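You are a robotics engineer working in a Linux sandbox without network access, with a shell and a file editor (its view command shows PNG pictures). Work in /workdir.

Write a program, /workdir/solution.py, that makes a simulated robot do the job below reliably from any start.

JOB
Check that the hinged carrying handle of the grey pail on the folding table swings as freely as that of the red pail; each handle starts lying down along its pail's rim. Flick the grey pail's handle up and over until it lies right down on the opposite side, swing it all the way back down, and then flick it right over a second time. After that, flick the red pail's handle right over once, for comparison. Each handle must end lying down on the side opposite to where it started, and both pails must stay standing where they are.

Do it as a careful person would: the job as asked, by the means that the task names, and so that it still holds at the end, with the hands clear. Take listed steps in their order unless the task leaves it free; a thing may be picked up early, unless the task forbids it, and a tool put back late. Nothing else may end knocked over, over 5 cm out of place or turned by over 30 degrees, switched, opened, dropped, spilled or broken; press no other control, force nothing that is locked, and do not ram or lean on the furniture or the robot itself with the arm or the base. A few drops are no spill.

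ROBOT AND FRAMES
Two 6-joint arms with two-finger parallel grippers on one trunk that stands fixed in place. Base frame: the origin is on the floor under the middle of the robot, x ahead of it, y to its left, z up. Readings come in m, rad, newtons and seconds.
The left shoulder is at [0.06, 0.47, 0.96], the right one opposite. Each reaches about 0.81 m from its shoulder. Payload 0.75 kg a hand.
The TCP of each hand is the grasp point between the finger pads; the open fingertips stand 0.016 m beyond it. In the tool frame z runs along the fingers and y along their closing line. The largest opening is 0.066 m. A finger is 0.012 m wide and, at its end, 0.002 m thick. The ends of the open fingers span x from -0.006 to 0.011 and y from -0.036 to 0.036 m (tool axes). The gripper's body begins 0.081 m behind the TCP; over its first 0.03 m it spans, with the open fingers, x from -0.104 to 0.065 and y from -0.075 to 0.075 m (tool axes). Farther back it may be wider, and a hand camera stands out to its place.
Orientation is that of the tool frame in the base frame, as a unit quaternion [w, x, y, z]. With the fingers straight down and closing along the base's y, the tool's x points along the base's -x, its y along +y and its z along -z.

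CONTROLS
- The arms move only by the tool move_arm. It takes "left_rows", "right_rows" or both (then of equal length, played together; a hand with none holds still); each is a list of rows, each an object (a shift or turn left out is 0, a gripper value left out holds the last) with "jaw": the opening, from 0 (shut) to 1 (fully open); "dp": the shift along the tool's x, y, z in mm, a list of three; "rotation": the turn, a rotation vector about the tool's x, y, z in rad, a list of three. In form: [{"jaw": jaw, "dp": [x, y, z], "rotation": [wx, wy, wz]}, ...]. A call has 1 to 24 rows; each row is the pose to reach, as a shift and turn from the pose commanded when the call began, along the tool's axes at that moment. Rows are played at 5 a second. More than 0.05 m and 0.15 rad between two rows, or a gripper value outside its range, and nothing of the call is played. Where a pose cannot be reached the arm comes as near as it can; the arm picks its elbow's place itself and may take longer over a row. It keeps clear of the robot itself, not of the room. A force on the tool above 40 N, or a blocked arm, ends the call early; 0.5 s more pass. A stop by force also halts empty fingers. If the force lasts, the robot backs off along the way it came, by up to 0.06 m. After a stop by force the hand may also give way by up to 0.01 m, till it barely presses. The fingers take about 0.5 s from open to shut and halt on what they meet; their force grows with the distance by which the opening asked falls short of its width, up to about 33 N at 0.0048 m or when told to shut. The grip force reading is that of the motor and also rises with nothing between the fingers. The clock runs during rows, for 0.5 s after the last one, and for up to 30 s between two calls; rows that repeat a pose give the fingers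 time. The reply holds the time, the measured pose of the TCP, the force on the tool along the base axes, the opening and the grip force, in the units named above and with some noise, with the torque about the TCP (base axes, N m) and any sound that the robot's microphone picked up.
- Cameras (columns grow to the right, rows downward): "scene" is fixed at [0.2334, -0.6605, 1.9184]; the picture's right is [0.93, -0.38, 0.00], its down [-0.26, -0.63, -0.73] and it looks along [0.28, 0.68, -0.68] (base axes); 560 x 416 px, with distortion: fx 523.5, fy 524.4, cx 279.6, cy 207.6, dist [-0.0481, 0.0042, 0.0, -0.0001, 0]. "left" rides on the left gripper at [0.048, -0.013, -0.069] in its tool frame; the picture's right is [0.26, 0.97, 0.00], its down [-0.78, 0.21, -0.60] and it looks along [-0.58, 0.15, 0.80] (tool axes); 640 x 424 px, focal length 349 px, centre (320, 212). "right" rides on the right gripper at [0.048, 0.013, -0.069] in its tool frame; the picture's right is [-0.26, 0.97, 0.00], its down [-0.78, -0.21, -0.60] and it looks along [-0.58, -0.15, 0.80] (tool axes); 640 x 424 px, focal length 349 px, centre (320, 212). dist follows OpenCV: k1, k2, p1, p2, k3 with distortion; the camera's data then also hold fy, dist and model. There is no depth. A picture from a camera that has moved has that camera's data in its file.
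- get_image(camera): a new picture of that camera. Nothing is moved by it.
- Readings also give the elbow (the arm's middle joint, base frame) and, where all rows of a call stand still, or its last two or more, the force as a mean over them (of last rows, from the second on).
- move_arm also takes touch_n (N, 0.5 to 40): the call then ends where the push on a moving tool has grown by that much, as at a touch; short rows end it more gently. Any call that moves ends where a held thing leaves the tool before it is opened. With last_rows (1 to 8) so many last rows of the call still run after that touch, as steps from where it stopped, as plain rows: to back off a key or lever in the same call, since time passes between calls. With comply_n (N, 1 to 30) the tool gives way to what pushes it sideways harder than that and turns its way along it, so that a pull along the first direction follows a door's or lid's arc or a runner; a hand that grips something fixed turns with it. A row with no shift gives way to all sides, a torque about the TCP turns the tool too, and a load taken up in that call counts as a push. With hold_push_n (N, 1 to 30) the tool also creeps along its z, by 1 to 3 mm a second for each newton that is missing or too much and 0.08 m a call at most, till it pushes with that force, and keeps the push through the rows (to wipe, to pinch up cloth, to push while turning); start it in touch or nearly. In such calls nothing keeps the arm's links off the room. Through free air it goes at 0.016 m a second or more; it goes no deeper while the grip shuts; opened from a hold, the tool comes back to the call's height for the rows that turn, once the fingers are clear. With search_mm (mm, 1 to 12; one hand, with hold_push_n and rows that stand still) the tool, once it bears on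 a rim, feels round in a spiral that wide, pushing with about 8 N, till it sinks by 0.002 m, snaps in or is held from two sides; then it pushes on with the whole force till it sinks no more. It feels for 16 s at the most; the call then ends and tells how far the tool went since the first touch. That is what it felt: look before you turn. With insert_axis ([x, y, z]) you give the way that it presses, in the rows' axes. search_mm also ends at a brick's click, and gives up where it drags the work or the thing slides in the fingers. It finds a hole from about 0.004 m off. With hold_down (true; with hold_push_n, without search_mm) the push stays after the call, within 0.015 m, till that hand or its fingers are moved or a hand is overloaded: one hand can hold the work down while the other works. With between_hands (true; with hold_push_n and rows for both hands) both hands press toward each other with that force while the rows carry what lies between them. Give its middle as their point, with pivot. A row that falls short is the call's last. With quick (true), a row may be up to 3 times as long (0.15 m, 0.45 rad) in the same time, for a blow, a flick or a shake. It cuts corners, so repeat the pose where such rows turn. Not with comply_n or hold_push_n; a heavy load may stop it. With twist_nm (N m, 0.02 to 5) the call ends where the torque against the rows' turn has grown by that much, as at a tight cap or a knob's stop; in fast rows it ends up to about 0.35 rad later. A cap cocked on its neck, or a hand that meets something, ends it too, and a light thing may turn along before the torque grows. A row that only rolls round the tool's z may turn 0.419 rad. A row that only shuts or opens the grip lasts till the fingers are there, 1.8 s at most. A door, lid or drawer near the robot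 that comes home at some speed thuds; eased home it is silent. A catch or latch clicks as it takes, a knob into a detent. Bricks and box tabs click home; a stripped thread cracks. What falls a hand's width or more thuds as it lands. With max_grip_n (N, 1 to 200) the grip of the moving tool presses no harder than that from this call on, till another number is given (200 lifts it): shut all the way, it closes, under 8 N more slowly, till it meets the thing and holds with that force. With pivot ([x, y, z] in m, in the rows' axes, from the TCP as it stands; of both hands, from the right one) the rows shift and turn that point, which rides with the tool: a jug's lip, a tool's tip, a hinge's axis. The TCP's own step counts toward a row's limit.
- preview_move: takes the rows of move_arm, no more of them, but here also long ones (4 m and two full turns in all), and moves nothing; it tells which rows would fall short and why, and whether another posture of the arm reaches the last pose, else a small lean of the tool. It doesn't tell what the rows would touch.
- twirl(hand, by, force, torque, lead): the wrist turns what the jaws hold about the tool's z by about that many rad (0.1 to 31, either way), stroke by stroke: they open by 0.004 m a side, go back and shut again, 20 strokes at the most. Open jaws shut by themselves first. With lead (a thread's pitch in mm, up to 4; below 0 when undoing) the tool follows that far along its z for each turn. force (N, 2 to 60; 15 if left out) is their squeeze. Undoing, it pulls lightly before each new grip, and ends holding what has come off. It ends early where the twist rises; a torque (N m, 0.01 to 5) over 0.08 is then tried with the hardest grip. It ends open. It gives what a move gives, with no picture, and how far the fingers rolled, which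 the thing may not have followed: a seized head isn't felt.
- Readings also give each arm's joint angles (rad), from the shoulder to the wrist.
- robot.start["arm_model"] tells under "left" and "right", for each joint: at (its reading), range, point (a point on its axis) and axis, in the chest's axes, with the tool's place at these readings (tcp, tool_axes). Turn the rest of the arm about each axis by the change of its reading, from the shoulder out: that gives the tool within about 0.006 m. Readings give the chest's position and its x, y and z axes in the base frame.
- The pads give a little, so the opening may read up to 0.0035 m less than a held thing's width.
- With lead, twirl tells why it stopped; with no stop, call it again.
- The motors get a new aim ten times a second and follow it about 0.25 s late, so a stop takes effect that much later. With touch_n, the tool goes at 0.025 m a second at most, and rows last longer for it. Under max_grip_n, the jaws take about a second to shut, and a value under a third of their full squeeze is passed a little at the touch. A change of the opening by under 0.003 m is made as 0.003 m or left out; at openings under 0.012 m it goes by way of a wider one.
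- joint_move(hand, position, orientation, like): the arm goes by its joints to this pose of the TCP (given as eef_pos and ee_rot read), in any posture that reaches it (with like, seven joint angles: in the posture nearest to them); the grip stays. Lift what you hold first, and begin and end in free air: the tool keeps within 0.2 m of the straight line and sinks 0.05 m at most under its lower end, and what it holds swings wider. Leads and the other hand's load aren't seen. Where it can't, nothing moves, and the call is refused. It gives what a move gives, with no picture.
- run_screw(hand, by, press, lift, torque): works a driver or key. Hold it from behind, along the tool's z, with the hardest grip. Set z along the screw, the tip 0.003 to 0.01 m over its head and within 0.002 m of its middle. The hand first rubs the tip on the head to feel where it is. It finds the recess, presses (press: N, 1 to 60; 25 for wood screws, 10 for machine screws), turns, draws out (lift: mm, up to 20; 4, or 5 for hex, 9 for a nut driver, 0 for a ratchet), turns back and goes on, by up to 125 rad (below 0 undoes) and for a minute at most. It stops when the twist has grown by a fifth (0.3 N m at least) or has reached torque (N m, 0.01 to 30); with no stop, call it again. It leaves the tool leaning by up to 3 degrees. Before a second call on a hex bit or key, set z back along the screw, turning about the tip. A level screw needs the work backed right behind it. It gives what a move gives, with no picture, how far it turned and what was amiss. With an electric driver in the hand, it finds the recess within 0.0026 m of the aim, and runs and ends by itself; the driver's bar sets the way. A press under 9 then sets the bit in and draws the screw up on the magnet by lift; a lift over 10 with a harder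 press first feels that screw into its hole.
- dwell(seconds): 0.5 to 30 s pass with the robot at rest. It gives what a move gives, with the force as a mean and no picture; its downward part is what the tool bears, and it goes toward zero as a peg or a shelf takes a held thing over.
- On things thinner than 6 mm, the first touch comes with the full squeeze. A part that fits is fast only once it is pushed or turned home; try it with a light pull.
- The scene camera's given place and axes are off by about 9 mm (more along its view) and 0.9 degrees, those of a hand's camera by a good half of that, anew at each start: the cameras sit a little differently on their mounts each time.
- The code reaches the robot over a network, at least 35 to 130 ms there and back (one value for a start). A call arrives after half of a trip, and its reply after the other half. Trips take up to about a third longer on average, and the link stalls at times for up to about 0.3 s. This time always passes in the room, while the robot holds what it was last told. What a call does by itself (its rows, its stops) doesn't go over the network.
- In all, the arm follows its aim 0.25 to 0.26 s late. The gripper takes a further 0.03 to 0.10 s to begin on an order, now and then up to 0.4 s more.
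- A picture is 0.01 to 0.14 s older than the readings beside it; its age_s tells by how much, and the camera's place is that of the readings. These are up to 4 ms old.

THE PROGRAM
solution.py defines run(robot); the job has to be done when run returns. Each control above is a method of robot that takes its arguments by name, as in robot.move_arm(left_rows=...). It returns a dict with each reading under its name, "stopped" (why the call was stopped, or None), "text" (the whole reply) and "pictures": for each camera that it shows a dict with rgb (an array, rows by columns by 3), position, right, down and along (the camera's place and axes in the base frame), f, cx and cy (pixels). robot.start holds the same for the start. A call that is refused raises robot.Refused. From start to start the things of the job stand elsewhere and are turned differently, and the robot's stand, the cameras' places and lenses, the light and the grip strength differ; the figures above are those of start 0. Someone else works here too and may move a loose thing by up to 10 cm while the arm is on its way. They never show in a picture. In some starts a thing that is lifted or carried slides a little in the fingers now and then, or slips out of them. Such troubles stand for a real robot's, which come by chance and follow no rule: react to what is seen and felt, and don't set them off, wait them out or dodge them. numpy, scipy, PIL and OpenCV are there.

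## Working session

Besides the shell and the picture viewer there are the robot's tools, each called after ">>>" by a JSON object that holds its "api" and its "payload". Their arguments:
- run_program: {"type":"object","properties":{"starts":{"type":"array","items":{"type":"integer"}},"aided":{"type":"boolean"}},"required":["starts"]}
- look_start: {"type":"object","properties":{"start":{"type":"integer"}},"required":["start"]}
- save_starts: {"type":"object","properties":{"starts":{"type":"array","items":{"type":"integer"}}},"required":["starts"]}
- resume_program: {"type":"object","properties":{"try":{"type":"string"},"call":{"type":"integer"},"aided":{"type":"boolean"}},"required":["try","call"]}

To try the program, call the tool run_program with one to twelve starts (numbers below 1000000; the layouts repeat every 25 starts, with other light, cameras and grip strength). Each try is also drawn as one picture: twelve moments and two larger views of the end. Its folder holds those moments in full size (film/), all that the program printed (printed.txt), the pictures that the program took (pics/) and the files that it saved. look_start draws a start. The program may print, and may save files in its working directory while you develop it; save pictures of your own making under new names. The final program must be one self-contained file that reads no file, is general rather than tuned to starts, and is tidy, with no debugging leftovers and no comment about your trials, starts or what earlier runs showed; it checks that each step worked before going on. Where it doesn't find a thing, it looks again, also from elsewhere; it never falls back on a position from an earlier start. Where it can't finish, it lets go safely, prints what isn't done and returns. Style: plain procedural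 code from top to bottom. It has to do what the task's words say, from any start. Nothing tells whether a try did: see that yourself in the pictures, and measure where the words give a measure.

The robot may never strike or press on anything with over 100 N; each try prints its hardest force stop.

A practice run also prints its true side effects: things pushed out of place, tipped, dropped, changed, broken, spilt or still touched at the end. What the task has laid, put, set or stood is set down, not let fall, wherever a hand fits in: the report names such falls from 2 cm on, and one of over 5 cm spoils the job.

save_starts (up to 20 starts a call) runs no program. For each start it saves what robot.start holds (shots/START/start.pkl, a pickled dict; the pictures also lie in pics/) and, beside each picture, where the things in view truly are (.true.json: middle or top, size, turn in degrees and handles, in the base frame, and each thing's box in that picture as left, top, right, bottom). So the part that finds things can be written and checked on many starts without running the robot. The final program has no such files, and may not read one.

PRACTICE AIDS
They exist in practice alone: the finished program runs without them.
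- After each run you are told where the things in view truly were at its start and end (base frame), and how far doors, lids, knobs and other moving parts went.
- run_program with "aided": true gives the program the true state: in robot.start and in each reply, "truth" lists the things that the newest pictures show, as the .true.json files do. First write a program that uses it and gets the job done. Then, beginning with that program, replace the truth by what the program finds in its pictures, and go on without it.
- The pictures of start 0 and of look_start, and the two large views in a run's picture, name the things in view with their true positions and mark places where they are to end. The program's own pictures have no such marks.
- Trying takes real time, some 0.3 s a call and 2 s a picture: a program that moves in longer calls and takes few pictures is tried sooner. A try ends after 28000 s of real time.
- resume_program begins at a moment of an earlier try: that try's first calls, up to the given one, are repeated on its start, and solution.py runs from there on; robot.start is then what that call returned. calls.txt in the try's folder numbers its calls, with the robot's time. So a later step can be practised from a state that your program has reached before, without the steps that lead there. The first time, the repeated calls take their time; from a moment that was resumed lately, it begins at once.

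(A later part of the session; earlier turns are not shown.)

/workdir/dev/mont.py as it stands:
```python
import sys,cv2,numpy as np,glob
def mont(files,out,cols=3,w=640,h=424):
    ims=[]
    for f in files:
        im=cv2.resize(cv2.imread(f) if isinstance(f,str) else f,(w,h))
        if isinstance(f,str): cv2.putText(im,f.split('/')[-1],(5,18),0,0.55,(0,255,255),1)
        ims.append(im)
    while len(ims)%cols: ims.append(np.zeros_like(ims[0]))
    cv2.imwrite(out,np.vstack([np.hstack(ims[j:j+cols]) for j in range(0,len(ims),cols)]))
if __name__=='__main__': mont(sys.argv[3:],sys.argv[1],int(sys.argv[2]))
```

```bash
cd /workdir/dev; cat src/d_plan.py src/x_exp.py mkexp.py mock.py
```

```text
# ---------------------------------------------------------------- planning
# A pail has its middle on the hinge axis; its axes are x away from the spout, y along the hinge, z up.

WIRE_RADIUS, WIRE_TOUCH = 0.126, 0.003
CORNER_RADIUS = 0.121
FINGER_CORNERS, FINGER_FACE, FINGER_END = (-0.002, 0.0078), 0.033, 0.0163
PAST_TOP = np.radians(112)
HAND_POINTS = np.array([(x, s * y, z) for s in (1, -1) for x, y, z in (
    (-0.022, 0.04, -0.04), (0.02, 0.04, -0.04), (-0.022, 0.058, -0.04), (0.02, 0.058, -0.04),
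    (-0.04, 0.075, -0.081), (0.03, 0.075, -0.081), (0.065, 0.045, -0.075), (0.065, 0.0, -0.075),
    (-0.104, 0.03, -0.081), (-0.104, 0.03, -0.13), (-0.07, 0.03, -0.081), (0.04, 0.075, -0.13),
    (-0.04, 0.075, -0.13), (0.03, 0.03, -0.2), (-0.03, 0.03, -0.2))])
TIP_POINTS = np.array([(0.003, s * 0.035, FINGER_END) for s in (1, -1)])


def clearance(arm, q, pails, tips=True):
    """Least distance of the hand and forearm from the pails, the table and the robot's stand."""
    place, axes, elbow, wrist = arm_pose(arm, q)
    hand = np.r_[HAND_POINTS, TIP_POINTS] if tips else HAND_POINTS
    points = np.concatenate([place[..., None, :] + hand @ np.swapaxes(axes, -1, -2),
                             np.stack([elbow, (elbow + wrist) / 2, wrist], -2)], -2)
    thick = np.r_[np.zeros(len(hand)), 0.04, 0.04, 0.04]
    gap = np.minimum(points[..., 2] - 0.93, np.hypot(np.maximum(points[..., 0], 0), points[..., 1]) - 0.14)
    for pail in pails:
        d = points - pail['middle']
        out = np.hypot(d[..., 0], d[..., 1])
        if pail.get('swinging'):
            gap = np.minimum(gap, np.hypot(out, np.maximum(d[..., 2], 0)) - 0.135)
        else:
            gap = np.minimum(gap, np.maximum(out - 0.135, d[..., 2] - 0.025))
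    return (gap - thick).min(-1)


def swing_pose(pail, way, angle, back=0.0):
    """Pose of the TCP with the handle raised by angle, drawn back along the fingers by back.

    A way holds: the hinge end, the finger, how far round from the hinge the finger takes the wire,
    and, at the start and at the end, the angle at which it crosses the wire and its hook-like tilt.
    """
    end, finger, around, cross0, cross1, hook0, hook1 = np.moveaxis(np.asarray(way), -1, 0)[..., None, None]
    angle = np.asarray(angle)[..., None]
    part = np.clip(angle / PAST_TOP, 0, 1)
    cross, hook = cross0 + part * (cross1 - cross0), hook0 + part * (hook1 - hook0)
    lying, hinge, up = pail['side'] * pail['axes'][:, 0], end * pail['axes'][:, 1], pail['axes'][:, 2]
    bow, ahead = np.cos(angle) * lying + np.sin(angle) * up, np.cos(angle) * up - np.sin(angle) * lying
    outward, along = np.sin(around) * bow + np.cos(around) * hinge, np.cos(around) * bow - np.sin(around) * hinge
    face, inward = np.cos(hook) * ahead + np.sin(hook) * outward, np.sin(hook) * ahead - np.cos(hook) * outward
    z = np.cos(cross) * along + np.sin(cross) * inward
    x = np.cross(finger * face, z)
    depth = (WIRE_RADIUS - WIRE_TOUCH * np.sin(hook) - CORNER_RADIUS) / np.cos(hook)
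    depth = depth + np.interp(angle, np.radians([35, 80]), [0, 0.010])
    corner = pail['middle'] + WIRE_RADIUS * outward - WIRE_TOUCH * face + depth * inward
    deepest = np.where((x * inward).sum(-1, keepdims=True) > 0, FINGER_CORNERS[1], FINGER_CORNERS[0])
    place = corner - deepest * x + FINGER_FACE * face - (FINGER_END + np.asarray(back)[..., None]) * z
    return place, np.stack([x, finger * face, z], -1)


def start_angle(way):
    """Angle on the arc at which the fingertip is safely under the lying wire."""
    return np.radians(-3) - 0.009 / (WIRE_RADIUS * np.sin(way[..., 2]))


def plan_swing(arm, pail, others):
    """The best way for this arm to swing the handle over, with its cost; None if there is none."""
    ways = np.array(list(itertools.product(
        (1, -1), (1, -1), *map(np.radians, ((18, 22, 27, 32, 38, 45), (25, 32, 42, 55, 70), (30, 45, 60, 80),
                                            (-2, 8, 18), (-34, -22, -10, 3, 18, 32))))))
    angles = np.radians([0, 0, 0, 20, 40, 60, 80, 97, 112, 112]) + np.outer(start_angle(ways), np.arange(10) < 3)
    backs = np.array([0.09, 0.04, 0, 0, 0, 0, 0, 0, 0, 0.05])
    q = arm_joints(arm, *swing_pose(pail, ways, angles, backs))
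    good = (joint_room(q).min(1) > 0) & (np.abs(np.diff(q, axis=1)).max((1, 2)) < 0.9)
    ways, q = ways[good], q[good]
    if not len(ways):
        return None
    gap = clearance(arm, q, [dict(pail, swinging=True)] + others, tips=False).min(1)
    around, cross0, cross1, hook0, hook1 = np.degrees(ways[:, 2:].T)
    cost = (((45 - around) / 12) ** 2 + (np.maximum(50 - cross0, 0) / 17) ** 2 + ((60 - cross1) / 40) ** 2
            + ((18 - hook0) / 15) ** 2 + ((18 - hook1) / 20) ** 2
            + (np.maximum(0.3 - joint_room(q).min(1), 0) / 0.15) ** 2
            + (np.maximum(0.03 - gap, 0) / 0.015) ** 2 + 0.3 * np.abs(np.diff(q, axis=1)).sum((1, 2)))
    cost[gap < 0.005] = np.inf
    best = cost.argmin()
    plan_swing.info = q[best], gap[best]  #DEV
    return (cost[best], ways[best]) if np.isfinite(cost[best]) else None


import pickle, types, sys
def truth(r,name):
    t=r['truth']; t=t['things'] if isinstance(t,dict) else t
    for th in t:
        if th['name']==name: return th
def tpail(t,side=1):
    a=unit(np.array(t['axis'],float)*[1,1,0]);return dict(middle=np.array(t['pivot']),axes=np.c_[np.cross(a,Z),a,Z],side=side)
def look_joints(arm,wrist,at):
    best=None
    e0,C0=arm['mount']
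    for spin in np.radians(np.arange(0,360,15)):
        eye=wrist
        for it in range(4):
            a=unit(at-eye);r=unit(np.cross(a,Z));R=np.c_[r,np.cross(a,r),a]@about(Z,spin)@C0.T
            p=wrist+HAND*R[:,2];eye=p+R@e0
        q=arm_joints(arm,p,R)
        yield q
def transit(robot,arm,q,pails):
    def ok(a,b): return clearance(arm,np.linspace(a,b,25)[2:-2],pails).min()>0.015
    up=lambda q:q-np.array([0,0.45,0,0,0,0])
    for via in ([],[up(arm['q'])],[up(q)],[up(arm['q']),up(q)]):
        path=[arm['q']]+via+[q]
        if all(ok(a,b) for a,b in zip(path,path[1:])): return follow(robot,arm,path[1:])
    print('NO PATH');return False
def run(robot):
    try: run1(robot)
    finally: pickle.dump(LOG,open('log.pkl','wb'))
def run1(robot):
    arms={h:new_arm(robot,h) for h in ('left','right')}
    T={}
    def upd(r):
        for t in r['truth']['things'] if isinstance(r['truth'],dict) else r['truth']: T[t['name']]=t
    upd(robot.start)
    for h,a in arms.items():
        P=dict(robot.start['pictures'][h]);e,C,_,_,sc=ffit([P],h,FG);a['mount']=e,C;a['mask']=fmask(P,e,C);print(h,e,sc)
    LOG.append(dict(kind='start',start={k:v for k,v in robot.start.items()},mount={h:a['mount'] for h,a in arms.items()}))
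    names={'grey':'well pail handle','red':'flush pail handle'}
    def shot(arm,nm,pail,tag,sig,way=None):
        r=robot.get_image(camera=arm['hand']);upd(r);t=T[names[nm]];P=dict(r['pictures'][arm['hand']])
        p,R=arm_pose(arm,arm['q'])[:2];em,Cm=arm['mount'];th=np.radians(90-t['now'])
        Fr=pail['axes'];e0=Fr.T@(p+R@em-pail['middle']);C0=Fr.T@R@Cm
        sig=np.r_[[sig[0]]*3,[sig[1]]*3]
        try: e,C=coarse(P,e0,C0,th,G,sig,arm['mask']);e,C,cov,s=fine(P,e,C,th,G,e0,C0,sig,arm['mask'])
        except Exception: e,C,s=e0,C0,0
        LOG.append(dict(kind='pic',hand=arm['hand'],name=nm,tag=tag,P=r['pictures'][arm['hand']],q=arm['q'],truth=dict(T),fit=(e,C,s),prior=(e0,C0),way=way))
        if s>0.25:
            pail['axes']=R@Cm@C.T;pail['middle']=p+R@em-pail['axes']@e
        txt=''
        if way is not None:
            Rt=C@Cm.T;pt=e-Rt@em
            Xs=[pt+Rt@[x,-way[1]*FINGER_FACE,FINGER_END] for x in FINGER_CORNERS];H=min((about(Y,th)@x for x in Xs),key=lambda h:np.hypot(*h[:2]))
            txt='rh%.1f n%.1f al%.0f'%(np.hypot(*H[:2])*1e3,H[2]*1e3*pail['side'],np.degrees(np.arctan2(H[0],abs(H[1]))))
        err=[l for l in LOG if 'err' in l][-1]['err']
        print(nm,tag,'now',t['now'],t['pivot'],'yaw%.0f'%np.degrees(np.arctan2(t['axis'][1],t['axis'][0])),'s%.2f'%s,txt,'d',((e-e0)*1e3).round(1),np.degrees(rotvec(C@C0.T)).round(1),'err',(err*1e3).round(1))
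    for nm,side in JOBS:
        pail=tpail(T[names[nm]],side);others=[tpail(T[n]) for k,n in names.items() if k!=nm]
        if T[names[nm]]['now']*side<0: continue
        pls={h:plan_swing(a,pail,others) for h,a in arms.items()};h=min(pls,key=lambda h:pls[h][0] if pls[h] else 99);arm=arms[h];way=pls[h][1]
        print('PLAN',nm,side,h,way[:2],np.degrees(way[2:]))
        for a in arms.values():
            if a is not arm and np.abs(a['q']-a['home']).max()>0.1: transit(robot,a,a['home'],[pail]+others)
        a0=start_angle(way)
        def js(ang,back=0.0): return arm_joints(arm,*swing_pose(pail,way,np.atleast_1d(ang),back))
        q=js(a0,0.09)[0];w=arm_pose(arm,q)[3];w=w+[0,0,0.2];d=w-arm['shoulder'];w=arm['shoulder']+d*min(1,0.57/np.linalg.norm(d))
        c=[k for k in look_joints(arm,w,pail['middle']) if joint_room(k)>0 and clearance(arm,k,[pail]+others)>0.02]
        if c:
            transit(robot,arm,min(c,key=lambda k:np.abs(k-q).sum()),[pail]+others);shot(arm,nm,pail,'aimed',(0.008,0.04))
        transit(robot,arm,js(a0,0.09)[0],[pail]+others);shot(arm,nm,pail,'b90',(0.006,0.02),way)
        for b0,b1 in ((0.09,0.04),(0.04,0.015),(0.015,0.0)):
            follow(robot,arm,js(np.full(4,a0),np.linspace(b0,b1,5)[1:]));shot(arm,nm,pail,'b%d'%(b1*1000),(0.003,0.01),way)
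        prev=a0
        for ang in np.radians([8.01,30.01,55.01,80.01,112.01]):
            follow(robot,arm,js(np.linspace(prev,ang,9)[1:]));prev=ang;shot(arm,nm,pail,'a%d'%np.degrees(ang),(0.003,0.01),way)
        follow(robot,arm,js(np.full(3,prev),np.array([0.02,0.04,0.06])));shot(arm,nm,pail,'out',(0.003,0.01),way)
    for a in arms.values(): transit(robot,a,a['home'],[pail]+others)
import sys,re
def body(f,stop="if __name__"):
    s=open(f).read().split(stop)[0]
    return '\n'.join(l for l in s.split('\n') if not re.match(r'from (base|trk|fing|mont) import',l))
base=open('base.py').read()
old='import pickle\nRot=Rotation\ndef rv(v): return turn(v)\n'+base[base.index('CAM='):base.index('def look_pose')]+body('trk.py')+'\n'+body('fing.py')+body('t5.py')
src=lambda n:open('src/%s.py'%n).read()
open('../solution.py','w').write(src('a_head')+'LOG=[]\nJOBS=%s\n'%sys.argv[1]+old+src('b_arm')+src('d_plan')+src(sys.argv[2] if len(sys.argv)>2 else 'x_exp'))
import pickle,json,sys,runpy,numpy as np
from base import *
class Mock:
    class Refused(Exception): pass
    def __init__(s,n):
        s.start=pickle.load(open(f'/workdir/shots/{n}/start.pkl','rb'));s.start['truth']=sum([json.load(open(f'/workdir/shots/{k}/pics/000_scene.true.json'))['things'] for k in (n,n+25,n+50)],[])
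        s.r=dict(s.start);s.P={h:(np.array(s.r[h+'_eef_pos']),frame(0,90,0)) for h in SH}
    def get_image(s,camera): return dict(s.r)
    def dwell(s,seconds): return dict(s.r)
    def move_arm(s,**kw):
        for h in SH:
            p0,R0=s.P[h]
            for row in kw.get(h+'_rows',[]):
                p,R=p0+R0@np.array(row.get('dp',[0,0,0]))/1000,R0@rv(row.get('rotation',[0,0,0]))
                q0=np.array(s.r[h+'_joint angles']);c=ik(h,p,R)
                if not c: print('MOCK no ik',h,p);break
                q=min(c,key=lambda q:np.abs(q-q0).sum())
                if np.abs(q-q0).max()>0.5: print('MOCK jump',h,q0.round(2),q.round(2))
                s.P[h]=p,R;s.r[h+'_joint angles']=q.tolist();s.r[h+'_eef_pos']=p.tolist();s.r[h+'_ee_rot']=m2q(R)
        return dict(s.r)
if __name__=='__main__':
    import os;os.chdir('/tmp');runpy.run_path('/workdir/solution.py')['run'](Mock(int(sys.argv[1])))
```

```bash
cd /workdir/dev; cat trk.py fing.py t5.py
```

```text
from base import *
G=dict(Ro=0.113,Ri=0.109,zt=0.020,zb=0.007,rr=0.002,sp=0.010,sw=0.25,rt=0.104,rb=0.088,zf=-0.22,
       w0=0.123,w1=0.123,w2=0.124,w3=0.125,w4=0.126,wr=0.002,Ru=0.120,Lr=0.045,r1=0.010,r2=0.009,
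       lo=0.120,lw=0.014,lt=0.014,lb=-0.016,bo=0.112,bz=-0.035)
def contours(eye,th,G):
    "edge points, tangents, group, in the pail frame; th: handle elevation from +x (rad)"
    out=[]
    def add(X,g,T=None):
        out.append((X,np.gradient(X,axis=0) if T is None else np.broadcast_to(T,X.shape),np.full(len(X),g)))
    Z=np.array([0,0,1.0])
    ps=np.linspace(0,2*np.pi,120,endpoint=False)
    er=np.c_[np.cos(ps),np.sin(ps),0*ps]
    bump=G['sp']*np.exp(-((ps-np.pi)/G['sw'])**2)
    dr=er@eye-G['Ro'];dz=eye[2]-0.014
    nr,nz=np.abs(dz)+0*dr,-dr*np.sign(dz)
    k=np.hypot(nr,nz);nr,nz=nr/k,nz/k
    for sg in (1,-1):
        r=np.where(sg*nr>0,G['Ro']-G['rr'],G['Ri']+G['rr'])+sg*nr*G['rr']+bump
        z=np.where(sg*nz>0,G['zt']-G['rr'],G['zb']+G['rr'])+sg*nz*G['rr']
        under=sg*nz<0
        r=np.where(under,G['Ro']+bump,r);z=np.where(under,G['zb'],z)
        X=er*r[:,None]+Z*z[:,None]
        T=np.gradient(er*(G['Ro']+bump)[:,None],axis=0)
        keep=~(under&(dr<0))
        out.append((X[keep],T[keep],np.where(under,1,0)[keep]))
    slope=(G['rt']-G['rb'])/(0.0-G['zf'])
    d=np.hypot(eye[0],eye[1]);re=G['rt']+slope*eye[2]
    if d>re:
        zs=np.linspace(G['zf']+0.01,-0.045,16)
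        for sg in (1,-1):
            a=np.arctan2(eye[1],eye[0])+sg*np.arccos(re/d)
            add(np.c_[(G['rt']+slope*zs)*np.cos(a),(G['rt']+slope*zs)*np.sin(a),zs],2)
        add((er*G['rb']+Z*G['zf'])[::3],3)
        keep=(er[::3]@eye)>re
        out[-1]=tuple(v[keep] for v in out[-1])
    U=np.array([np.cos(th),0,np.sin(th)]);A=np.array([0,1.0,0])
    al=np.radians(np.linspace(3,66,22));rw=np.interp(np.degrees(al),[0,17,34,51,68],[G['w%d'%i] for i in range(5)])
    def tube(C,r,g):
        T=np.gradient(C,axis=0);N=np.cross(T,eye-C);N/=np.linalg.norm(N,axis=1)[:,None]
        for sg in (1,-1): add(C+sg*N*np.reshape(r,(-1,1)),g,T)
    for sg in (1,-1): tube(np.outer(rw*np.sin(al),U)+np.outer(sg*rw*np.cos(al),A),G['wr'],4)
    s=np.linspace(-0.88,0.88,14)
    tube(G['Ru']*U+np.outer(s*G['Lr'],A),G['r1']+(G['r2']-G['r1'])*s**2,5)
    for sg in (1,-1):
        e=np.linspace(-0.6,0.6,4);C=G['Ru']*U+sg*G['Lr']*A
        v=unit((eye-C)*[1,0,1]);w=np.cross(A,v);far=np.sign(sg*(eye-C)[1])
        add(C+G['r2']*0.8*(np.outer(np.sin(e),w)-far*np.outer(np.cos(e),v)),6)
    t=np.linspace(0.15,0.85,5)[:,None]
    for sg in (1,-1):
        if sg*eye[1]>G['lo']:
            c=np.array([[x,sg*G['lo'],z] for x,z in ((-G['lw'],G['lt']),(G['lw'],G['lt']),(G['lw'],G['lb']),(-G['lw'],G['lb']))])
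            for i in range(4): add(c[i]+t*(c[(i+1)%4]-c[i]),7)
    for a in np.radians(np.arange(30,360,60)):
        e=np.array([np.sin(a),np.cos(a),0])
        tube(e*G['bo']+np.outer(np.linspace(G['bz']+0.004,0.003,6),Z),0.0013,8)
    X,T,g=(np.concatenate(v) for v in zip(*out))
    return X,T,g
def hidden(eye,X,G,g):
    D=X-eye;h=np.zeros(len(X),bool);L=np.linalg.norm(D,axis=1)
    lip=np.where(g<=1,0.03,0.002)
    for r,slope,z0,z1,tol in ((G['rt'],(G['rt']-G['rb'])/-G['zf'],G['zf'],G['zb'],np.where((g==2)|(g==3),9,0.001)),(G['Ro']-0.002,0,G['zb'],G['zt']-0.001,lip)):
        r0=r+slope*eye[2]
        a=D[:,0]**2+D[:,1]**2-(slope*D[:,2])**2;b=D[:,:2]@eye[:2]-r0*slope*D[:,2];c=eye[0]**2+eye[1]**2-r0**2
        disc=b*b-a*c
        for sg in (1,-1):
            t=(-b+sg*np.sqrt(np.maximum(disc,0)))/a;z=eye[2]+t*D[:,2]
            h|=(disc>1e-9)&(t>0)&((1-t)*L>tol)&(z>z0)&(z<z1)
    t=(G['zb']-eye[2])/D[:,2]
    h|=(g>1)&(t>0)&(t<1)&(np.hypot(*(eye[:2]+t[:,None]*D[:,:2]).T)<G['Ro'])
    return h
def project(P,Y):
    x=Y[...,:2]/np.maximum(Y[...,2:],1e-3)
    if 'dist' in P:
        r2=np.minimum((x**2).sum(-1,keepdims=True),2);x=x*(1+P['dist'][0]*r2+P['dist'][1]*r2**2)
    return x*[P['f'],P.get('fy',P['f'])]+[P['cx']-0.5,P['cy']-0.5]
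def logim(P):
    if 'log' not in P: P['log']=cv2.GaussianBlur(np.log(P['rgb'].astype(np.float32)+20),(0,0),0.7)
    return P['log']
def samples(P,e,C,th,G,mask=None,groups=None):
    X,T,g=contours(e,th,G)
    Y=(X-e)@C;uv=project(P,Y);T=T/np.linalg.norm(T,axis=1)[:,None]
    t=project(P,Y+1e-4*T@C)-uv;tl=np.linalg.norm(t,axis=1);t/=tl[:,None]+1e-12
    H,W=P['rgb'].shape[:2]
    ok=(Y[:,2]>0.03)&(uv[:,0]>2)&(uv[:,0]<W-3)&(uv[:,1]>2)&(uv[:,1]<H-3)&~hidden(e,X,G,g)
    if groups is not None: ok&=np.isin(g,groups)
    if mask is not None:
        ij=np.clip(uv.astype(int),0,[W-1,H-1]);ok&=~mask[ij[:,1],ij[:,0]]
    return X,uv,np.c_[-t[:,1],t[:,0]],g,ok
def profiles(P,uv,n,K,mask=None):
    s=np.arange(-K-1,K+2);t=np.c_[n[:,1],-n[:,0]]
    xy=(uv[:,None]+s[None,:,None]*n[:,None]).astype(np.float32)
    I=sum(cv2.remap(logim(P),(xy+(k*t[:,None])).astype(np.float32),None,cv2.INTER_LINEAR,borderMode=cv2.BORDER_REPLICATE) for k in (-3,-1,1,3))/4
    D=(I[:,2:]-I[:,:-2])/2
    m=D.mean(2);g=np.sqrt(m**2+4*((D-m[...,None])**2).sum(2))
    if mask is not None: g*=1-cv2.remap(mask.astype(np.float32),xy[:,1:-1].copy(),None,cv2.INTER_NEAREST,borderMode=cv2.BORDER_CONSTANT,borderValue=1)
    return g
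def moved(e,C,d,o):
    "camera shifted by d[:3] and turned by d[3:] about the point o"
    M=rv(d[3:6]);return o+M@(e-o)+d[:3],M@C
def jac(P,e,C,X,n,o):
    u0=project(P,(X-e)@C);J=[]
    for k in range(6):
        d=np.zeros(6);d[k]=1e-5;e1,C1=moved(e,C,d,o)
        J.append(((project(P,(X-e1)@C1)-u0)*n).sum(1)/1e-5)
    return np.array(J).T
from scipy.ndimage import gaussian_filter1d,maximum_filter1d
def edginess(g):
    L=g/(g+0.03)
    return L-gaussian_filter1d(L,4,axis=1,mode='nearest')
def coarse(P,e,C,th,G,sig,mask=None,K=40,groups=None,rng=None):
    rng=rng or np.random.default_rng(0)
    X,uv,n,g,ok=samples(P,e,C,th,G,mask,groups);X,uv,n=X[ok],uv[ok],n[ok]
    L=edginess(profiles(P,uv,n,K,mask));J=jac(P,e,C,X,n,e)
    rows=np.arange(len(X))*(2*K+1)
    D=rng.normal(size=(3000,6))*sig
    for blur,keep in ((5,150),(3.5,100),(2.5,60),(1.5,40),(1,20),(0.7,1)):
        B=gaussian_filter1d(maximum_filter1d(L,int(blur)*2-1 if blur>=2 else 1,axis=1),blur*0.6,axis=1);B[:,0]=B[:,-1]=B.mean()
        S=B.ravel()[np.clip(np.rint(D@J.T).astype(int)+K,0,2*K)+rows].sum(1)-0.5*((D/sig)**2).sum(1)
        top=D[np.argsort(-S)[:keep]]
        Lc=np.linalg.cholesky(np.linalg.inv(J.T@J/len(X)/(blur*0.8)**2*6+np.diag(4/sig**2)))
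        D=np.r_[top,top[rng.integers(len(top),size=2500)]+rng.normal(size=(2500,6))@Lc.T*1.5]
    return moved(e,C,top[0],e)
def matches(P,e,C,th,G,K,mask=None,groups=None):
    X,uv,n,g,ok=samples(P,e,C,th,G,mask,groups)
    p=profiles(P,uv[ok],n[ok],K+1,mask);s=np.arange(-K,K+1)
    c=p[:,1:-1];pk=(c>=p[:,:-2])&(c>p[:,2:])
    w=pk*c/(c+0.03)*np.exp(-0.5*(s/(0.7*K))**2);i=w.argmax(1);r=np.arange(len(i))
    a,b,d=p[r,i],p[r,i+1],p[r,i+2]
    off=s[i]+np.clip(0.5*(a-d)/np.minimum(a-2*b+d,-1e-9),-0.5,0.5)
    return X[ok],uv[ok],n[ok],g[ok],off,(w[r,i]>0)*(b/(b+0.03))**2,ok
def fine(P,e,C,th,G,e0,C0,sig,mask=None,Ks=(5,4,3,3,2,2),groups=None):
    for K in Ks:
        X,uv,n,g,off,w,ok=matches(P,e,C,th,G,K,mask,groups)
        J=jac(P,e,C,X,n,e);d0=np.r_[e-e0,Rot.from_matrix(C@C0.T).as_rotvec()];d=np.zeros(6)
        for it in range(3):
            W=w/(1+((off-J@d)/(0.4*K))**2)/4
            H=J.T@(J*W[:,None])+np.diag(1/sig**2)
            d=np.linalg.solve(H,J.T@(W*off)-d0/sig**2)
        e,C=moved(e,C,d,e)
    return e,C,np.linalg.inv(H),float((w*(np.abs(off)<1.2)).mean())
def draw(P,e,C,th,G,mask=None,z=1):
    im=(255*(P['rgb'][:,:,::-1]/255.)**0.8).astype(np.uint8)
    if z!=1: im=cv2.resize(im,None,fx=z,fy=z,interpolation=cv2.INTER_CUBIC)
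    X,uv,n,g,ok=samples(P,e,C,th,G,mask)
    col=[(0,255,0),(0,200,200),(255,255,0),(255,128,0),(255,0,255),(255,0,0),(255,0,0),(0,128,255),(0,255,255)]
    for p,k in zip(uv[ok],g[ok]): cv2.circle(im,tuple(int(round(((v+0.5)*z-0.5)*8)) for v in p),9,col[k],-1,cv2.LINE_AA,3)
    return im
def pailframe(t):
    a=np.array(t['axis'],float);a=unit(a*[1,1,0]);return np.array(t['pivot']),np.c_[np.cross(a,[0,0,1]),a,[0,0,1]]
def camin(P,c,F): return F.T@(P['position']-c),F.T@Rot.from_matrix(np.c_[P['right'],P['down'],P['along']]).as_matrix()
def fingermask(pics):
    S=np.array([p['rgb'].max(2) for p in pics]);m=(np.percentile(S,60,axis=0)<105).astype(np.uint8)
    m=cv2.morphologyEx(m,cv2.MORPH_OPEN,np.ones((5,5)))
    return cv2.dilate(m,np.ones((9,9)))>0
from trk import *
from scipy.optimize import least_squares
FG={'xa': 0.0078, 'xb': -0.002, 'zt': 0.0163, 'w': 0.033, 't': 0.002, 'dxa': 0.211, 'dya': 0.416, 'dxb': -0.35, 'dyb': 0.095}
def mount0(hand):
    p={'left':[.0477,-.013,-.069],'right':[.0477,.013,-.069]}[hand]
    return np.array(p),Rot.from_matrix(CAM[hand][1]).as_matrix()
def fpoints(F):
    X=[];T=[];g=[]
    for s in (1,-1):
        A=np.array([F['xa'],s*F['w'],F['zt']]);B=np.array([F['xb'],s*F['w'],F['zt']])
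        da=np.array([F['dxa'],s*F['dya'],-1]);db=np.array([F['dxb'],s*F['dyb'],-1])
        for k,(o,d,ts) in enumerate(((A+[0,s*F['t'],0],da,np.linspace(0.002,0.030,15)),(A,B-A,np.linspace(0.2,0.8,8)),(B,db,np.linspace(0.003,0.05,16)))):
            X.append(o+np.outer(ts,d));T.append(np.tile(unit(d)*s*(1 if k==0 else -1),(len(ts),1)));g+=[k+3*(s<0)]*len(ts)
    return np.concatenate(X),np.concatenate(T),np.array(g)
def fsamples(P,e,C,F):
    X,T,g=fpoints(F);uv=project(P,(X-e)@C);t=project(P,(X+1e-4*T-e)@C)-uv;t/=np.linalg.norm(t,axis=1)[:,None]
    return X,uv,np.c_[t[:,1],-t[:,0]],g
def signed(P,uv,n,K):
    s=np.arange(-K-1,K+2);t=np.c_[n[:,1],-n[:,0]];xy=uv[:,None]+s[None,:,None]*n[:,None]
    I=sum(cv2.remap(logim(P),(xy+k*t[:,None]).astype(np.float32),None,cv2.INTER_LINEAR,borderMode=cv2.BORDER_REPLICATE) for k in (-2,0,2))/3
    H,W=P['rgb'].shape[:2];ins=(xy[...,0]>1)&(xy[...,0]<W-2)&(xy[...,1]>1)&(xy[...,1]<H-2)
    return (I[:,2:,0]-I[:,:-2,0])/2*ins[:,1:-1]
MS=np.r_[[0.0045]*3,[0.006]*3]
def ffit(pics,hand,F,rng=None):
    rng=np.random.default_rng(0);e0,C0=mount0(hand);P=pics[0];K=70
    X,uv,n,g=fsamples(P,e0,C0,F);J=jac(P,e0,C0,X,n,e0)
    L=sum(np.tanh(np.maximum(signed(p,uv,n,K),0)/0.12) for p in pics)/len(pics)
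    rows=np.arange(len(X))*(2*K+1);D=rng.normal(size=(4000,6))*MS
    for blur,keep in ((5,150),(3.5,100),(2.5,60),(1.5,40),(1,20),(0.7,1)):
        B=gaussian_filter1d(maximum_filter1d(L,int(blur)*2-1 if blur>=2 else 1,axis=1),blur*0.6,axis=1);B[:,0]=B[:,-1]=0
        S=B.ravel()[np.clip(np.rint(D@J.T).astype(int)+K,0,2*K)+rows].sum(1)-0.15*((D/MS)**2).sum(1)
        top=D[np.argsort(-S)[:keep]]
        Lc=np.linalg.cholesky(np.linalg.inv(J.T@J/len(X)/(blur*0.8)**2*6+np.diag(4/MS**2)))
        D=np.r_[top,top[rng.integers(len(top),size=2500)]+rng.normal(size=(2500,6))@Lc.T*1.5]
    e,C=moved(e0,C0,top[0],e0)
    for K in (9,6,4,3,3):
        X,uv,n,g=fsamples(P,e,C,F);p=sum(np.maximum(signed(q,uv,n,K+1),0) for q in pics)/len(pics)
        i=p[:,1:-1].argmax(1);r=np.arange(len(i));a,b,d=p[r,i],p[r,i+1],p[r,i+2]
        off=i-K+np.clip(0.5*(a-d)/np.minimum(a-2*b+d,-1e-9),-0.5,0.5);w=(b/(b+0.05))**2*(b>=a)*(b>=d)
        J=jac(P,e,C,X,n,e);d0=np.r_[e-e0,Rot.from_matrix(C@C0.T).as_rotvec()];d=np.zeros(6)
        for it in range(3):
            W=w/(1+((off-J@d)/(0.3*K))**2)/0.5
            d=np.linalg.solve(J.T@(J*W[:,None])+np.diag(1/MS**2),J.T@(W*off)-d0/MS**2)
        obs=uv+n*off[:,None]
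        e,C=moved(e,C,d,e)
    return e,C,obs,w,float((w*(np.abs(off)<1)).mean())
if __name__=='__main__':
    import glob
    V=[]
    for f in sorted(glob.glob('../shots/*/start.pkl')):
        s=pickle.load(open(f,'rb'))
        for h in SH: V.append((f.split('/')[2],h,s['pictures'][h]))
    F=dict(FG);keys=[k for k in F if k!='w']
    for rnd in range(4):
        fits=[ffit([P],h,F) for n,h,P in V]
        sc=np.array([f[4] for f in fits]);good=np.where(sc>=np.percentile(sc,25 if rnd<3 else 5))[0]
        def res(x,i,d):
            n_,h,P=V[i];e,C,obs,w,_=fits[i];e,C=moved(e,C,d,e);e0,C0=mount0(h)
            X,uv,n,g=fsamples(P,e,C,{**F,**dict(zip(keys,x))});r=((obs-uv)*n).sum(1)
            return np.r_[r*np.sqrt(w/0.5/(1+(r/1.5)**2)),np.r_[e-e0,Rot.from_matrix(C@C0.T).as_rotvec()]/MS]
        x=np.array([F[k] for k in keys]);ds=np.zeros((len(V),6))
        for it in range(4):
            H=0;b=0;back={}
            for i in good:
                r=res(x,i,ds[i]);A=np.array([(res(x+1e-6*np.eye(len(x))[k],i,ds[i])-r)/1e-6 for k in range(len(x))]).T
                B=np.array([(res(x,i,ds[i]+1e-6*np.eye(6)[k])-r)/1e-6 for k in range(6)]).T
                Bi=np.linalg.pinv(B);A2=A-B@Bi@A;r2=r-B@Bi@r;H=H+A2.T@A2;b=b+A2.T@r2;back[i]=(Bi@A,Bi@r)
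            dx=-np.linalg.solve(H+np.eye(len(x))*1,b);x=x+dx
            for i in good: ds[i]-=back[i][0]@dx+back[i][1]
        F.update(zip(keys,map(float,x)));print(np.round(np.percentile(sc,[0,5,25,50,90]),2),{k:round(v,5) for k,v in F.items()})
    for hh in SH:
        d=np.array([np.r_[(f[0]-mount0(h)[0])*1000,np.degrees(Rot.from_matrix(f[1]@mount0(h)[1].T).as_rotvec())] for f,(n,h,P) in zip(fits,V) if h==hh])
        print(hh,d.mean(0).round(2),d.std(0).round(2),np.abs(d).max(0).round(1))
    print([(V[i][:2],round(sc[i],2)) for i in np.argsort(sc)[:8]])
    ims=[]
    for i in list(np.argsort(sc)[:4])+[0,1]:
        P=V[i][2];im=(255*(P['rgb'][:,:,::-1]/255.)**0.6).astype(np.uint8).copy()
        for p in fsamples(P,*fits[i][:2],F)[1]: cv2.circle(im,tuple(int(v*8) for v in p),10,(0,255,0),-1,cv2.LINE_AA,3)
        ims.append(im)
    from mont import mont
    mont(ims,'/tmp/m.png',3)
from fing import *
from mont import mont
import sys
G.update({'Ro':0.118,'Ri':0.1146,'zt':0.02,'zb':0.006,'rr':0.0033,'sp':0.0087,'sw':0.3447,'rt':0.1125,'rb':0.088,'zf':-0.22,'wr':0.0018,'Ru':0.1253,'Lr':0.0428,'r1':0.0103,'r2':0.0091,'lo':0.1233,'lw':0.014,'lt':0.014,'lb':-0.0155,'bo':0.1175,'bz':-0.035})
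for i in range(5): G['w%d'%i]=0.1263
def fmask(P,e,C,F=FG):
    m=np.zeros(P['rgb'].shape[:2],np.uint8)
    for s in (1,-1):
        A=np.array([F['xa'],s*F['w'],F['zt']]);B=np.array([F['xb'],s*F['w'],F['zt']]);A2=A+[0,s*F['t'],0]
        X=np.array([A2+0.075*np.array([F['dxa'],s*F['dya'],-1]),A2,A,B,B+0.12*np.array([F['dxb'],s*F['dyb'],-1])])
        cv2.fillPoly(m,[project(P,(X-e)@C).astype(np.int32)],1)
    return cv2.dilate(m,np.ones((7,7)))>0
if __name__=='__main__':
    log=pickle.load(open('../runs/011_start0/log.pkl','rb'))
    pics=[r['pictures']['left'] for r in log]
    em,Cm,_,_,sc=ffit(pics[:6],'left',FG);print(em,sc);mask=fmask(pics[0],em,Cm)
    ims=[];corr=None
    for r,P in list(zip(log,pics))[:13]:
        t=truth(r,'well pail handle');c,Fr=pailframe(t);th=np.radians(90-t['now'])
        p,R=r['L'];e0=Fr.T@(p+R@em-c);C0=Fr.T@R@Cm
        sig=np.r_[[0.004]*3,[0.02]*3]
        e,C=coarse(P,e0,C0,th,G,sig,mask);e,C,cov,s=fine(P,e,C,th,G,e0,C0,sig,mask)
        Rt=C@Cm.T;pt=e-Rt@em
        out=[]
        for x in (0.0078,-0.002):
            X=pt+Rt@[x,0.033,0.0163];H=rv([0,th,0])@X
            out.append('r%.1f z%.1f | rh%.1f n%.1f al%.0f'%(np.hypot(*X[:2])*1e3,X[2]*1e3,np.hypot(*H[:2])*1e3,H[2]*1e3,np.degrees(np.arctan2(H[0],H[1]))))
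        print(r['tag'],'th%.1f'%np.degrees(th),'s%.2f'%s,out,((e-e0)*1e3).round(1),np.degrees(Rot.from_matrix(C@C0.T).as_rotvec()).round(1),(rv([0,th,0])@Rt[:,1]).round(2))
        ims.append(draw(P,e,C,th,G,mask))
    mont([ims[i] for i in (0,1,3,4,6,11)],'/tmp/m.png',3)
```

```bash
cd /workdir/dev; cat base.py ba.py mont.py show.py tplan.py src/x_views.py; cat ../tool_list.py | head -50
```

```text
import numpy as np, cv2, pickle
from scipy.spatial.transform import Rotation as Rot
def rv(v): return Rot.from_rotvec(v).as_matrix()
def q2m(q): return Rot.from_quat([q[1],q[2],q[3],q[0]]).as_matrix()
def m2q(R):
    q=Rot.from_matrix(R).as_quat(); return [float(q[3]),float(q[0]),float(q[1]),float(q[2])]
def unit(v): v=np.asarray(v,float); return v/np.linalg.norm(v)
SH={'left':np.array([0.06,0.47,0.96]),'right':np.array([0.06,-0.47,0.96])}
L1,L2,L3,OFF=0.3059,0.3,0.2,0.1974
LO=np.array([-3.054,-1.815,0,0.035,-3.054,-1.833,-3.054]);HI=np.array([3.054,1.222,0,3.107,3.054,2.199,3.054])
def Rz(a): return rv([0,0,a])
def Ry(a): return rv([0,a,0])
def fk(hand,q):
    s=-1 if hand=='left' else 1
    A=Rz(s*q[0]); e=SH[hand]+A@Ry(q[1]+OFF)@[0,0,L1]
    F=A@Ry(q[1]+q[3]); w=e+F@[0,0,L2]
    R=F@Rz(s*q[4])@Ry(q[5])@Rz(s*q[6])
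    return w+R[:,2]*L3,R,e,w
def ik(hand,p,R):
    s=-1 if hand=='left' else 1
    w=p-R[:,2]*L3-SH[hand]; d=np.linalg.norm(w)
    if d>L1+L2: return []
    a=np.arctan2(w[1],w[0]); h=np.hypot(w[0],w[1])
    bend=np.arccos((d*d-L1*L1-L2*L2)/(2*L1*L2))
    up=np.arctan2(h,w[2])-np.arctan2(L2*np.sin(bend),L1+L2*np.cos(bend))
    W=(Rz(a)@Ry(up+bend)).T@R
    out=[]
    for sg in (1,-1):
        q5=sg*np.arccos(np.clip(W[2,2],-1,1)); q4=np.arctan2(sg*W[1,2],sg*W[0,2]); q6=np.arctan2(sg*W[2,1],-sg*W[2,0])
        q=np.array([s*a,up-OFF,0,bend+OFF,s*q4,q5,s*q6])
        if np.all(q>=LO)&np.all(q<=HI): out.append(q)
    return out
def frame(yaw,pitch,roll):
    "yaw heading, pitch down, roll about z; degrees"
    return Rz(np.radians(yaw))@Ry(np.radians(90+pitch))@Rz(np.radians(roll))
CAM={'left':(np.array([0.048,-0.013,-0.069]),np.array([[0.26,0.97,0],[-0.78,0.21,-0.6],[-0.58,0.15,0.8]]).T),
     'right':(np.array([0.048,0.013,-0.069]),np.array([[-0.26,0.97,0],[-0.78,-0.21,-0.6],[-0.58,-0.15,0.8]]).T)}
def look_pose(hand,eye,at,spin):
    "tool pose with camera at eye looking at 'at'; spin 0 = picture upright"
    a=unit(np.array(at)-eye); r=unit(np.cross(a,[0,0,1])); d=np.cross(a,r)
    C=np.c_[r,d,a]@Rz(np.radians(spin))
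    M=Rot.from_matrix(CAM[hand][1]).as_matrix()
    R=C@M.T
    return np.array(eye)-R@CAM[hand][0],R
class Arm:
    def __init__(s,robot,hand):
        s.robot=robot;s.hand=hand;s.r=robot.start;s.p,s.R=s.meas();s.R=frame(0,90,0)
    def meas(s): return np.array(s.r[s.hand+'_eef_pos']),q2m(s.r[s.hand+'_ee_rot'])
    def q(s): return np.array(s.r[s.hand+'_joint angles'])
    def jump(s,p,R,like=None,**kw):
        q0=min(ik(s.hand,s.p,s.R),key=lambda q:np.abs(q-s.q()).sum())
        c=ik(s.hand,p,R)
        same=[q for q in c if q[5]*q0[5]>0]
        q1=min(same or c,key=lambda q:np.abs(q-q0).sum())
        n=int(np.ceil(np.abs(q1-q0).max()/0.09))+1
        return s.rows([fk(s.hand,q0+(q1-q0)*k/n)[:2] for k in range(1,n+1)]+[(np.array(p),R)],step=0.045,turn=0.14,**kw)
    def rows(s,poses,jaw=None,step=0.02,turn=0.1,**kw):
        dense=[];p0,R0=s.p,s.R
        for p,R in poses:
            v=Rot.from_matrix(R0.T@R).as_rotvec()
            n=max(1,int(np.ceil(max(np.linalg.norm(p-p0)/step,np.linalg.norm(v)/turn))))
            dense+=[(p0+(p-p0)*k/n,R0@rv(v*k/n)) for k in range(1,n+1)]
            p0,R0=p,R
        for i in range(0,len(dense),24):
            rows=[]
            for p,R in dense[i:i+24]:
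                row={'dp':(s.R.T@(p-s.p)*1000).tolist(),'rotation':Rot.from_matrix(s.R.T@R).as_rotvec().tolist()}
                if jaw is not None: row['jaw']=jaw
                rows.append(row)
            s.r=s.robot.move_arm(**{s.hand+'_rows':rows},**kw)
            s.p,s.R=p,R
            if s.r['stopped'] or np.abs(s.err()[0]).max()>35 or not s.r['text'].startswith('clock'): print('STOPPED',s.r['stopped'],s.r['text'][:400],s.err())
            if s.r['stopped']: break
        return s.r
    def near(s,p,R,q0=None):
        q0=s.q() if q0 is None else q0
        return min(ik(s.hand,p,R),key=lambda q:np.abs(q-q0).sum())
    def servo(s,poses,n=1,**kw):
        "follow poses with friction feed-forward"
        D=np.array([5,14,0,12,4,5,2])*1e-3
        if not hasattr(s,'bias'): s.bias=np.array([0,10,0,4,0,0,0])*1e-3
        for it in range(n):
            q=s.q();q0=q;out=[]
            for p,R in poses:
                q1=s.near(p,R,q);sg=np.clip((q1-q)/0.003,-1,1);qc=q1-s.bias+sg*D
                out.append(fk(s.hand,qc)[:2]);q=q1
            s.rows(out+out[-1:],step=0.045,turn=0.14,**kw)
            e=s.q()-q
            s.bias=s.bias+0.6*np.clip(e,-0.01,0.01)*(np.abs(sg)>0.99)
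            poses=poses[-1:]
            s.e=np.round((s.meas()[0]-poses[-1][0])*1000,1)
            if np.abs(s.e).max()<1.2: break
        return s.r
    def err(s):
        p,R=s.meas(); return np.round((p-s.p)*1000,1),np.round(np.degrees(Rot.from_matrix(R@s.R.T).as_rotvec()),1)
def truth(r,name):
    t=r['truth']; t=t['things'] if isinstance(t,dict) else t
    for th in t:
        if th['name']==name: return th
from trk import *
from t4 import mk
from mont import mont
import sys
def bundle(views,G,free,Ks=(5,4,4,3,3,3,2,2,2,2)):
    G=dict(G);sig=np.array([0.008]*3+[0.04]*3);G0=dict(G)
    for K in Ks:
        nf=len(free);H=np.zeros((nf+6*len(views),)*2);B=np.zeros(len(H))
        for i,(h,P,e,C,th,e0,C0) in enumerate(views):
            X,uv,n,g,off,w,ok=matches(P,e,C,th,G,K,mk[h] if isinstance(h,str) else h)
            Jg=[]
            for k in free:
                G1=dict(G);G1[k]+=1e-6;X1=contours(e,th,G1)[0]
                Jg.append(((project(P,(X1[ok]-e)@C)-uv)*n).sum(1)/1e-6 if len(X1)==len(ok) else 0*off)
            J=np.c_[np.array(Jg).T,jac(P,e,C,X,n,e)];W=w/(1+(off/(0.5*K))**2)/2
            ix=np.r_[np.arange(nf),nf+6*i+np.arange(6)]
            H[np.ix_(ix,ix)]+=J.T@(J*W[:,None]);B[ix]+=J.T@(W*off)
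            d0=np.r_[e-e0,Rot.from_matrix(C@C0.T).as_rotvec()];H[ix[nf:],ix[nf:]]+=1/sig**2;B[ix[nf:]]-=d0/sig**2
        for j,k in enumerate(free): s=0.2 if k=='sw' else 0.004;H[j,j]+=1/s**2;B[j]-=(G[k]-G0[k])/s**2
        d=np.linalg.solve(H,B)
        for j,k in enumerate(free): G[k]+=d[j]
        views=[(h,P,*moved(e,C,d[nf+6*i:nf+6*i+6],e),th,e0,C0) for i,(h,P,e,C,th,e0,C0) in enumerate(views)]
    sd=np.sqrt(np.diag(np.linalg.inv(H)))
    print({k:(round(G[k],4),round(sd[j]*1000,1)) for j,k in enumerate(free)})
    return views,G
if __name__=='__main__':
    views=pickle.load(open('views.pkl','rb'));views=[v for i,v in enumerate(views) if i not in (13,15)]
    log=pickle.load(open('../runs/011_start0/log.pkl','rb'))
    sig=np.array([0.005]*3+[0.03]*3)
    for r in [log[i] for i in (0,1,6,10,11)]:
        P=r['pictures']['left'];t=truth(r,'well pail handle');c,F=pailframe(t);th=np.radians(90-t['now']);e0,C0=camin(P,c,F)
        e,C=coarse(P,e0,C0,th,G,sig,mk['left'],K=50);e,C,_,q=fine(P,e,C,th,G,e0,C0,sig,mk['left']);views.append(('left',P,e,C,th,e0,C0))
    G.update(w0=0.121,w1=0.121,w2=0.121,w3=0.122,w4=0.123,Ru=0.118,r2=0.008,r1=0.0095,sw=0.3)
    free=[k for k in G if k not in ('zf','bz','zt')]
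    views,G=bundle(views,G,free)
    views,G=bundle(views,G,free)
    print({k:round(float(v),4) for k,v in G.items()})
    for h,P,e,C,th,e0,C0 in views: print(h,((e-e0)*1000).round(1),np.degrees(Rot.from_matrix(C@C0.T).as_rotvec()).round(1))
    mont([draw(P,e,C,th,G,mk[h],1.5) for h,P,e,C,th,_,_ in [views[i] for i in (4,5,6,7,15,17)]],'/tmp/a.png',2,960,636)
import sys,cv2,numpy as np,glob
def mont(files,out,cols=3,w=640,h=424):
    ims=[]
    for f in files:
        im=cv2.resize(cv2.imread(f) if isinstance(f,str) else f,(w,h))
        if isinstance(f,str): cv2.putText(im,f.split('/')[-1],(5,18),0,0.55,(0,255,255),1)
        ims.append(im)
    while len(ims)%cols: ims.append(np.zeros_like(ims[0]))
    cv2.imwrite(out,np.vstack([np.hstack(ims[j:j+cols]) for j in range(0,len(ims),cols)]))
if __name__=='__main__': mont(sys.argv[3:],sys.argv[1],int(sys.argv[2]))
import sys,pickle,runpy,numpy as np,cv2
from mont import mont
import t5
from t5 import *
log=pickle.load(open('../runs/%s/log.pkl'%sys.argv[1],'rb'));pics=[l for l in log if l['kind']=='pic'];ims=[]
for i in eval(sys.argv[2]):
    l=pics[i];t=l['truth'][{'grey':'well pail handle','red':'flush pail handle'}[l['name']]]
    im=draw(l['P'],*l['fit'][:2],np.radians(90-t['now']),G);cv2.putText(im,'%d %s %s'%(i,l['name'],l['tag']),(5,18),0,0.6,(0,255,255),2);ims.append(im)
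mont(ims,'/tmp/m.png',3)
import sys,json,pickle,time
LOG=[]
for f in 'a_head b_arm d_plan'.split(): exec(open('src/%s.py'%f).read())
class Rb: pass
np.set_printoptions(linewidth=200,suppress=True,precision=2)
def tp(t):
    a=unit(np.array(t['axis'],float)*[1,1,0]);return dict(middle=np.array(t['pivot']),axes=np.c_[np.cross(a,Z),a,Z],side=1)
if __name__=='__main__':
  for n in range(15):
    r=Rb();r.start=pickle.load(open(f'../shots/{n}/start.pkl','rb'));T={}
    for cam in ('scene','left','right'):
      for k in (n,n+25,n+50):
        for t in json.load(open(f'../shots/{k}/pics/000_{cam}.true.json'))['things']: T[t['name']]=t
    g,rd=tp(T['well pail handle']),tp(T['flush pail handle'])
    for nm,p,o,side in (('g+',g,rd,1),('g-',g,rd,-1),('r+',rd,g,1)):
        pls={h:plan_swing(new_arm(r,h),dict(p,side=side),[o]) for h in ('left','right')};cs={h:round(float(v[0]),1) if v else 99 for h,v in pls.items()};hand=min(cs,key=cs.get);nm+=' %s %s'%(hand[0],list(cs.values()))
        arm=new_arm(r,hand);t0=time.time();pl=plan_swing(arm,dict(p,side=side),[o])
        if pl is None: print(n,nm,None);continue
        q,gap=plan_swing.info
        print(n,nm,pl[1][:2],np.degrees(pl[1][2:]),'gap %.3f'%gap,'bend %.2f'%q[:,2].min(),'q4 %.1f..%.1f q5 %.1f..%.1f q6 %.1f>%.1f'%(q[:,3].min(),q[:,3].max(),q[:,4].min(),q[:,4].max(),q[2,5],q[-1,5]))

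import pickle, types, sys
def truth(r,name):
    t=r['truth']; t=t['things'] if isinstance(t,dict) else t
    for th in t:
        if th['name']==name: return th
def tpail(t,side=1):
    a=unit(np.array(t['axis'],float)*[1,1,0]);return dict(middle=np.array(t['pivot']),axes=np.c_[np.cross(a,Z),a,Z],side=side)
def look_joints(arm,wrist,at):
    best=None
    e0,C0=arm['mount']
    for spin in np.radians(np.arange(0,360,15)):
        eye=wrist
        for it in range(4):
            a=unit(at-eye);r=unit(np.cross(a,Z));R=np.c_[r,np.cross(a,r),a]@about(Z,spin)@C0.T
            p=wrist+HAND*R[:,2];eye=p+R@e0
        q=arm_joints(arm,p,R)
        yield q
def transit(robot,arm,q,pails):
    def ok(a,b): return clearance(arm,np.linspace(a,b,25)[2:-2],pails).min()>0.015
    up=lambda q:q-np.array([0,0.45,0,0,0,0])
    for via in ([],[up(arm['q'])],[up(q)],[up(arm['q']),up(q)]):
        path=[arm['q']]+via+[q]
        if all(ok(a,b) for a,b in zip(path,path[1:])): return follow(robot,arm,path[1:])
    print('NO PATH');return False
def run(robot):
    try: run1(robot)
    finally: pickle.dump(LOG,open('log.pkl','wb'))
def run1(robot):
    arms={h:new_arm(robot,h) for h in ('left','right')}
    T={}
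    def upd(r):
        for t in r['truth']['things'] if isinstance(r['truth'],dict) else r['truth']: T[t['name']]=t
    upd(robot.start)
    for h,a in arms.items():
        P=dict(robot.start['pictures'][h]);e,C,_,_,sc=ffit([P],h,FG);a['mount']=e,C;a['mask']=fmask(P,e,C);print(h,e,sc)
    LOG.append(dict(kind='start',start={k:v for k,v in robot.start.items()},mount={h:a['mount'] for h,a in arms.items()}))
    names={'grey':'well pail handle','red':'flush pail handle'}
    def shot(arm,nm,pail,tag,sig,way=None):
        r=robot.get_image(camera=arm['hand']);upd(r);t=T[names[nm]];P=dict(r['pictures'][arm['hand']])
        p,R=arm_pose(arm,arm['q'])[:2];em,Cm=arm['mount'];th=np.radians(90-t['now'])
        Fr=pail['axes'];e0=Fr.T@(p+R@em-pail['middle']);C0=Fr.T@R@Cm
        sig=np.r_[[sig[0]]*3,[sig[1]]*3]
        try: e,C=coarse(P,e0,C0,th,G,sig,arm['mask']);e,C,cov,s=fine(P,e,C,th,G,e0,C0,sig,arm['mask'])
        except Exception: e,C,s=e0,C0,0
        LOG.append(dict(kind='pic',hand=arm['hand'],name=nm,tag=tag,P=r['pictures'][arm['hand']],q=arm['q'],truth=dict(T),fit=(e,C,s),prior=(e0,C0),way=way))
        if s>0.25:
            pail['axes']=R@Cm@C.T;pail['middle']=p+R@em-pail['axes']@e
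        txt=''
        if way is not None:
            Rt=C@Cm.T;pt=e-Rt@em
            Xs=[pt+Rt@[x,-way[1]*FINGER_FACE,FINGER_END] for x in FINGER_CORNERS];H=min((about(Y,th)@x for x in Xs),key=lambda h:np.hypot(*h[:2]))
            txt='rh%.1f n%.1f al%.0f'%(np.hypot(*H[:2])*1e3,H[2]*1e3*pail['side'],np.degrees(np.arctan2(H[0],abs(H[1]))))
        err=[l for l in LOG if 'err' in l][-1]['err']
        print(nm,tag,'now',t['now'],t['pivot'],'yaw%.0f'%np.degrees(np.arctan2(t['axis'][1],t['axis'][0])),'s%.2f'%s,txt,'d',((e-e0)*1e3).round(1),np.degrees(rotvec(C@C0.T)).round(1),'err',(err*1e3).round(1))
    rng=np.random.default_rng(int(robot.start['pictures']['scene']['rgb'].sum()))
    for nm,h in (('grey','left'),('red','right')):
        arm=arms[h];pails=[tpail(T[n]) for n in names.values()];qs=[]
        c=tpail(T[names[nm]])['middle']
        while len(qs)<14:
            w=arm['shoulder']+unit(rng.normal(size=3)*[0.5,0.6,0.45]+[1,-0.3*arm['side'],0.55])*rng.uniform(0.35,0.59)
            if not 0.36<np.linalg.norm(w-c)<0.6 or w[2]<1.08: continue
            k=[q for q in look_joints(arm,w,c+rng.normal(size=3)*0.02) if joint_room(q)>0 and clearance(arm,q,pails)>0.05]
            if k: qs.append(k[rng.integers(len(k))])
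        while qs:
            i=int(np.argmin([np.abs(q-arm['q']).sum() for q in qs]));q=qs.pop(i)
            if transit(robot,arm,q,pails): shot(arm,nm,tpail(T[names[nm]]),'view',(0.008,0.04))
        transit(robot,arm,arm['home'],pails)
import json,pickle,glob,os,numpy as np,cv2
ims=[]
for i in sorted(int(os.path.basename(p)) for p in glob.glob('shots/*')):
    t=json.load(open(f'shots/{i}/pics/000_scene.true.json'))
    d=pickle.load(open(f'shots/{i}/start.pkl','rb'))
    s=d['pictures']['scene']
    print(i,'cam',s['position'],s['along'],s['f'],s['rgb'].shape,'chest',d['chest position'],d['left_eef_pos'],d['right_eef_pos'])
    for th in t['things']:
        if 'handle' in th['name']:
            v=np.array(th['handles'][0])-th['pivot']
            print('    ',th['name'],'piv',th['pivot'],'dir',round(np.degrees(np.arctan2(v[1],v[0]))),'r',round(np.linalg.norm(v),3),th['now'],th['shut_open'])
        else: print('    ',th['name'],th.get('size'),th.get('foot_top_z'))
    im=cv2.resize(s['rgb'][:,:,::-1],(560,416)).copy()
    cv2.putText(im,str(i),(5,25),0,1,(0,255,255),2)
    ims.append(im)
for k in range(0,len(ims),9):
    g=ims[k:k+9]
    while len(g)<9: g.append(np.zeros_like(ims[0]))
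    cv2.imwrite(f'/tmp/m{k//9}.png',np.vstack([np.hstack(g[j*3:j*3+3]) for j in range(3)]))
```

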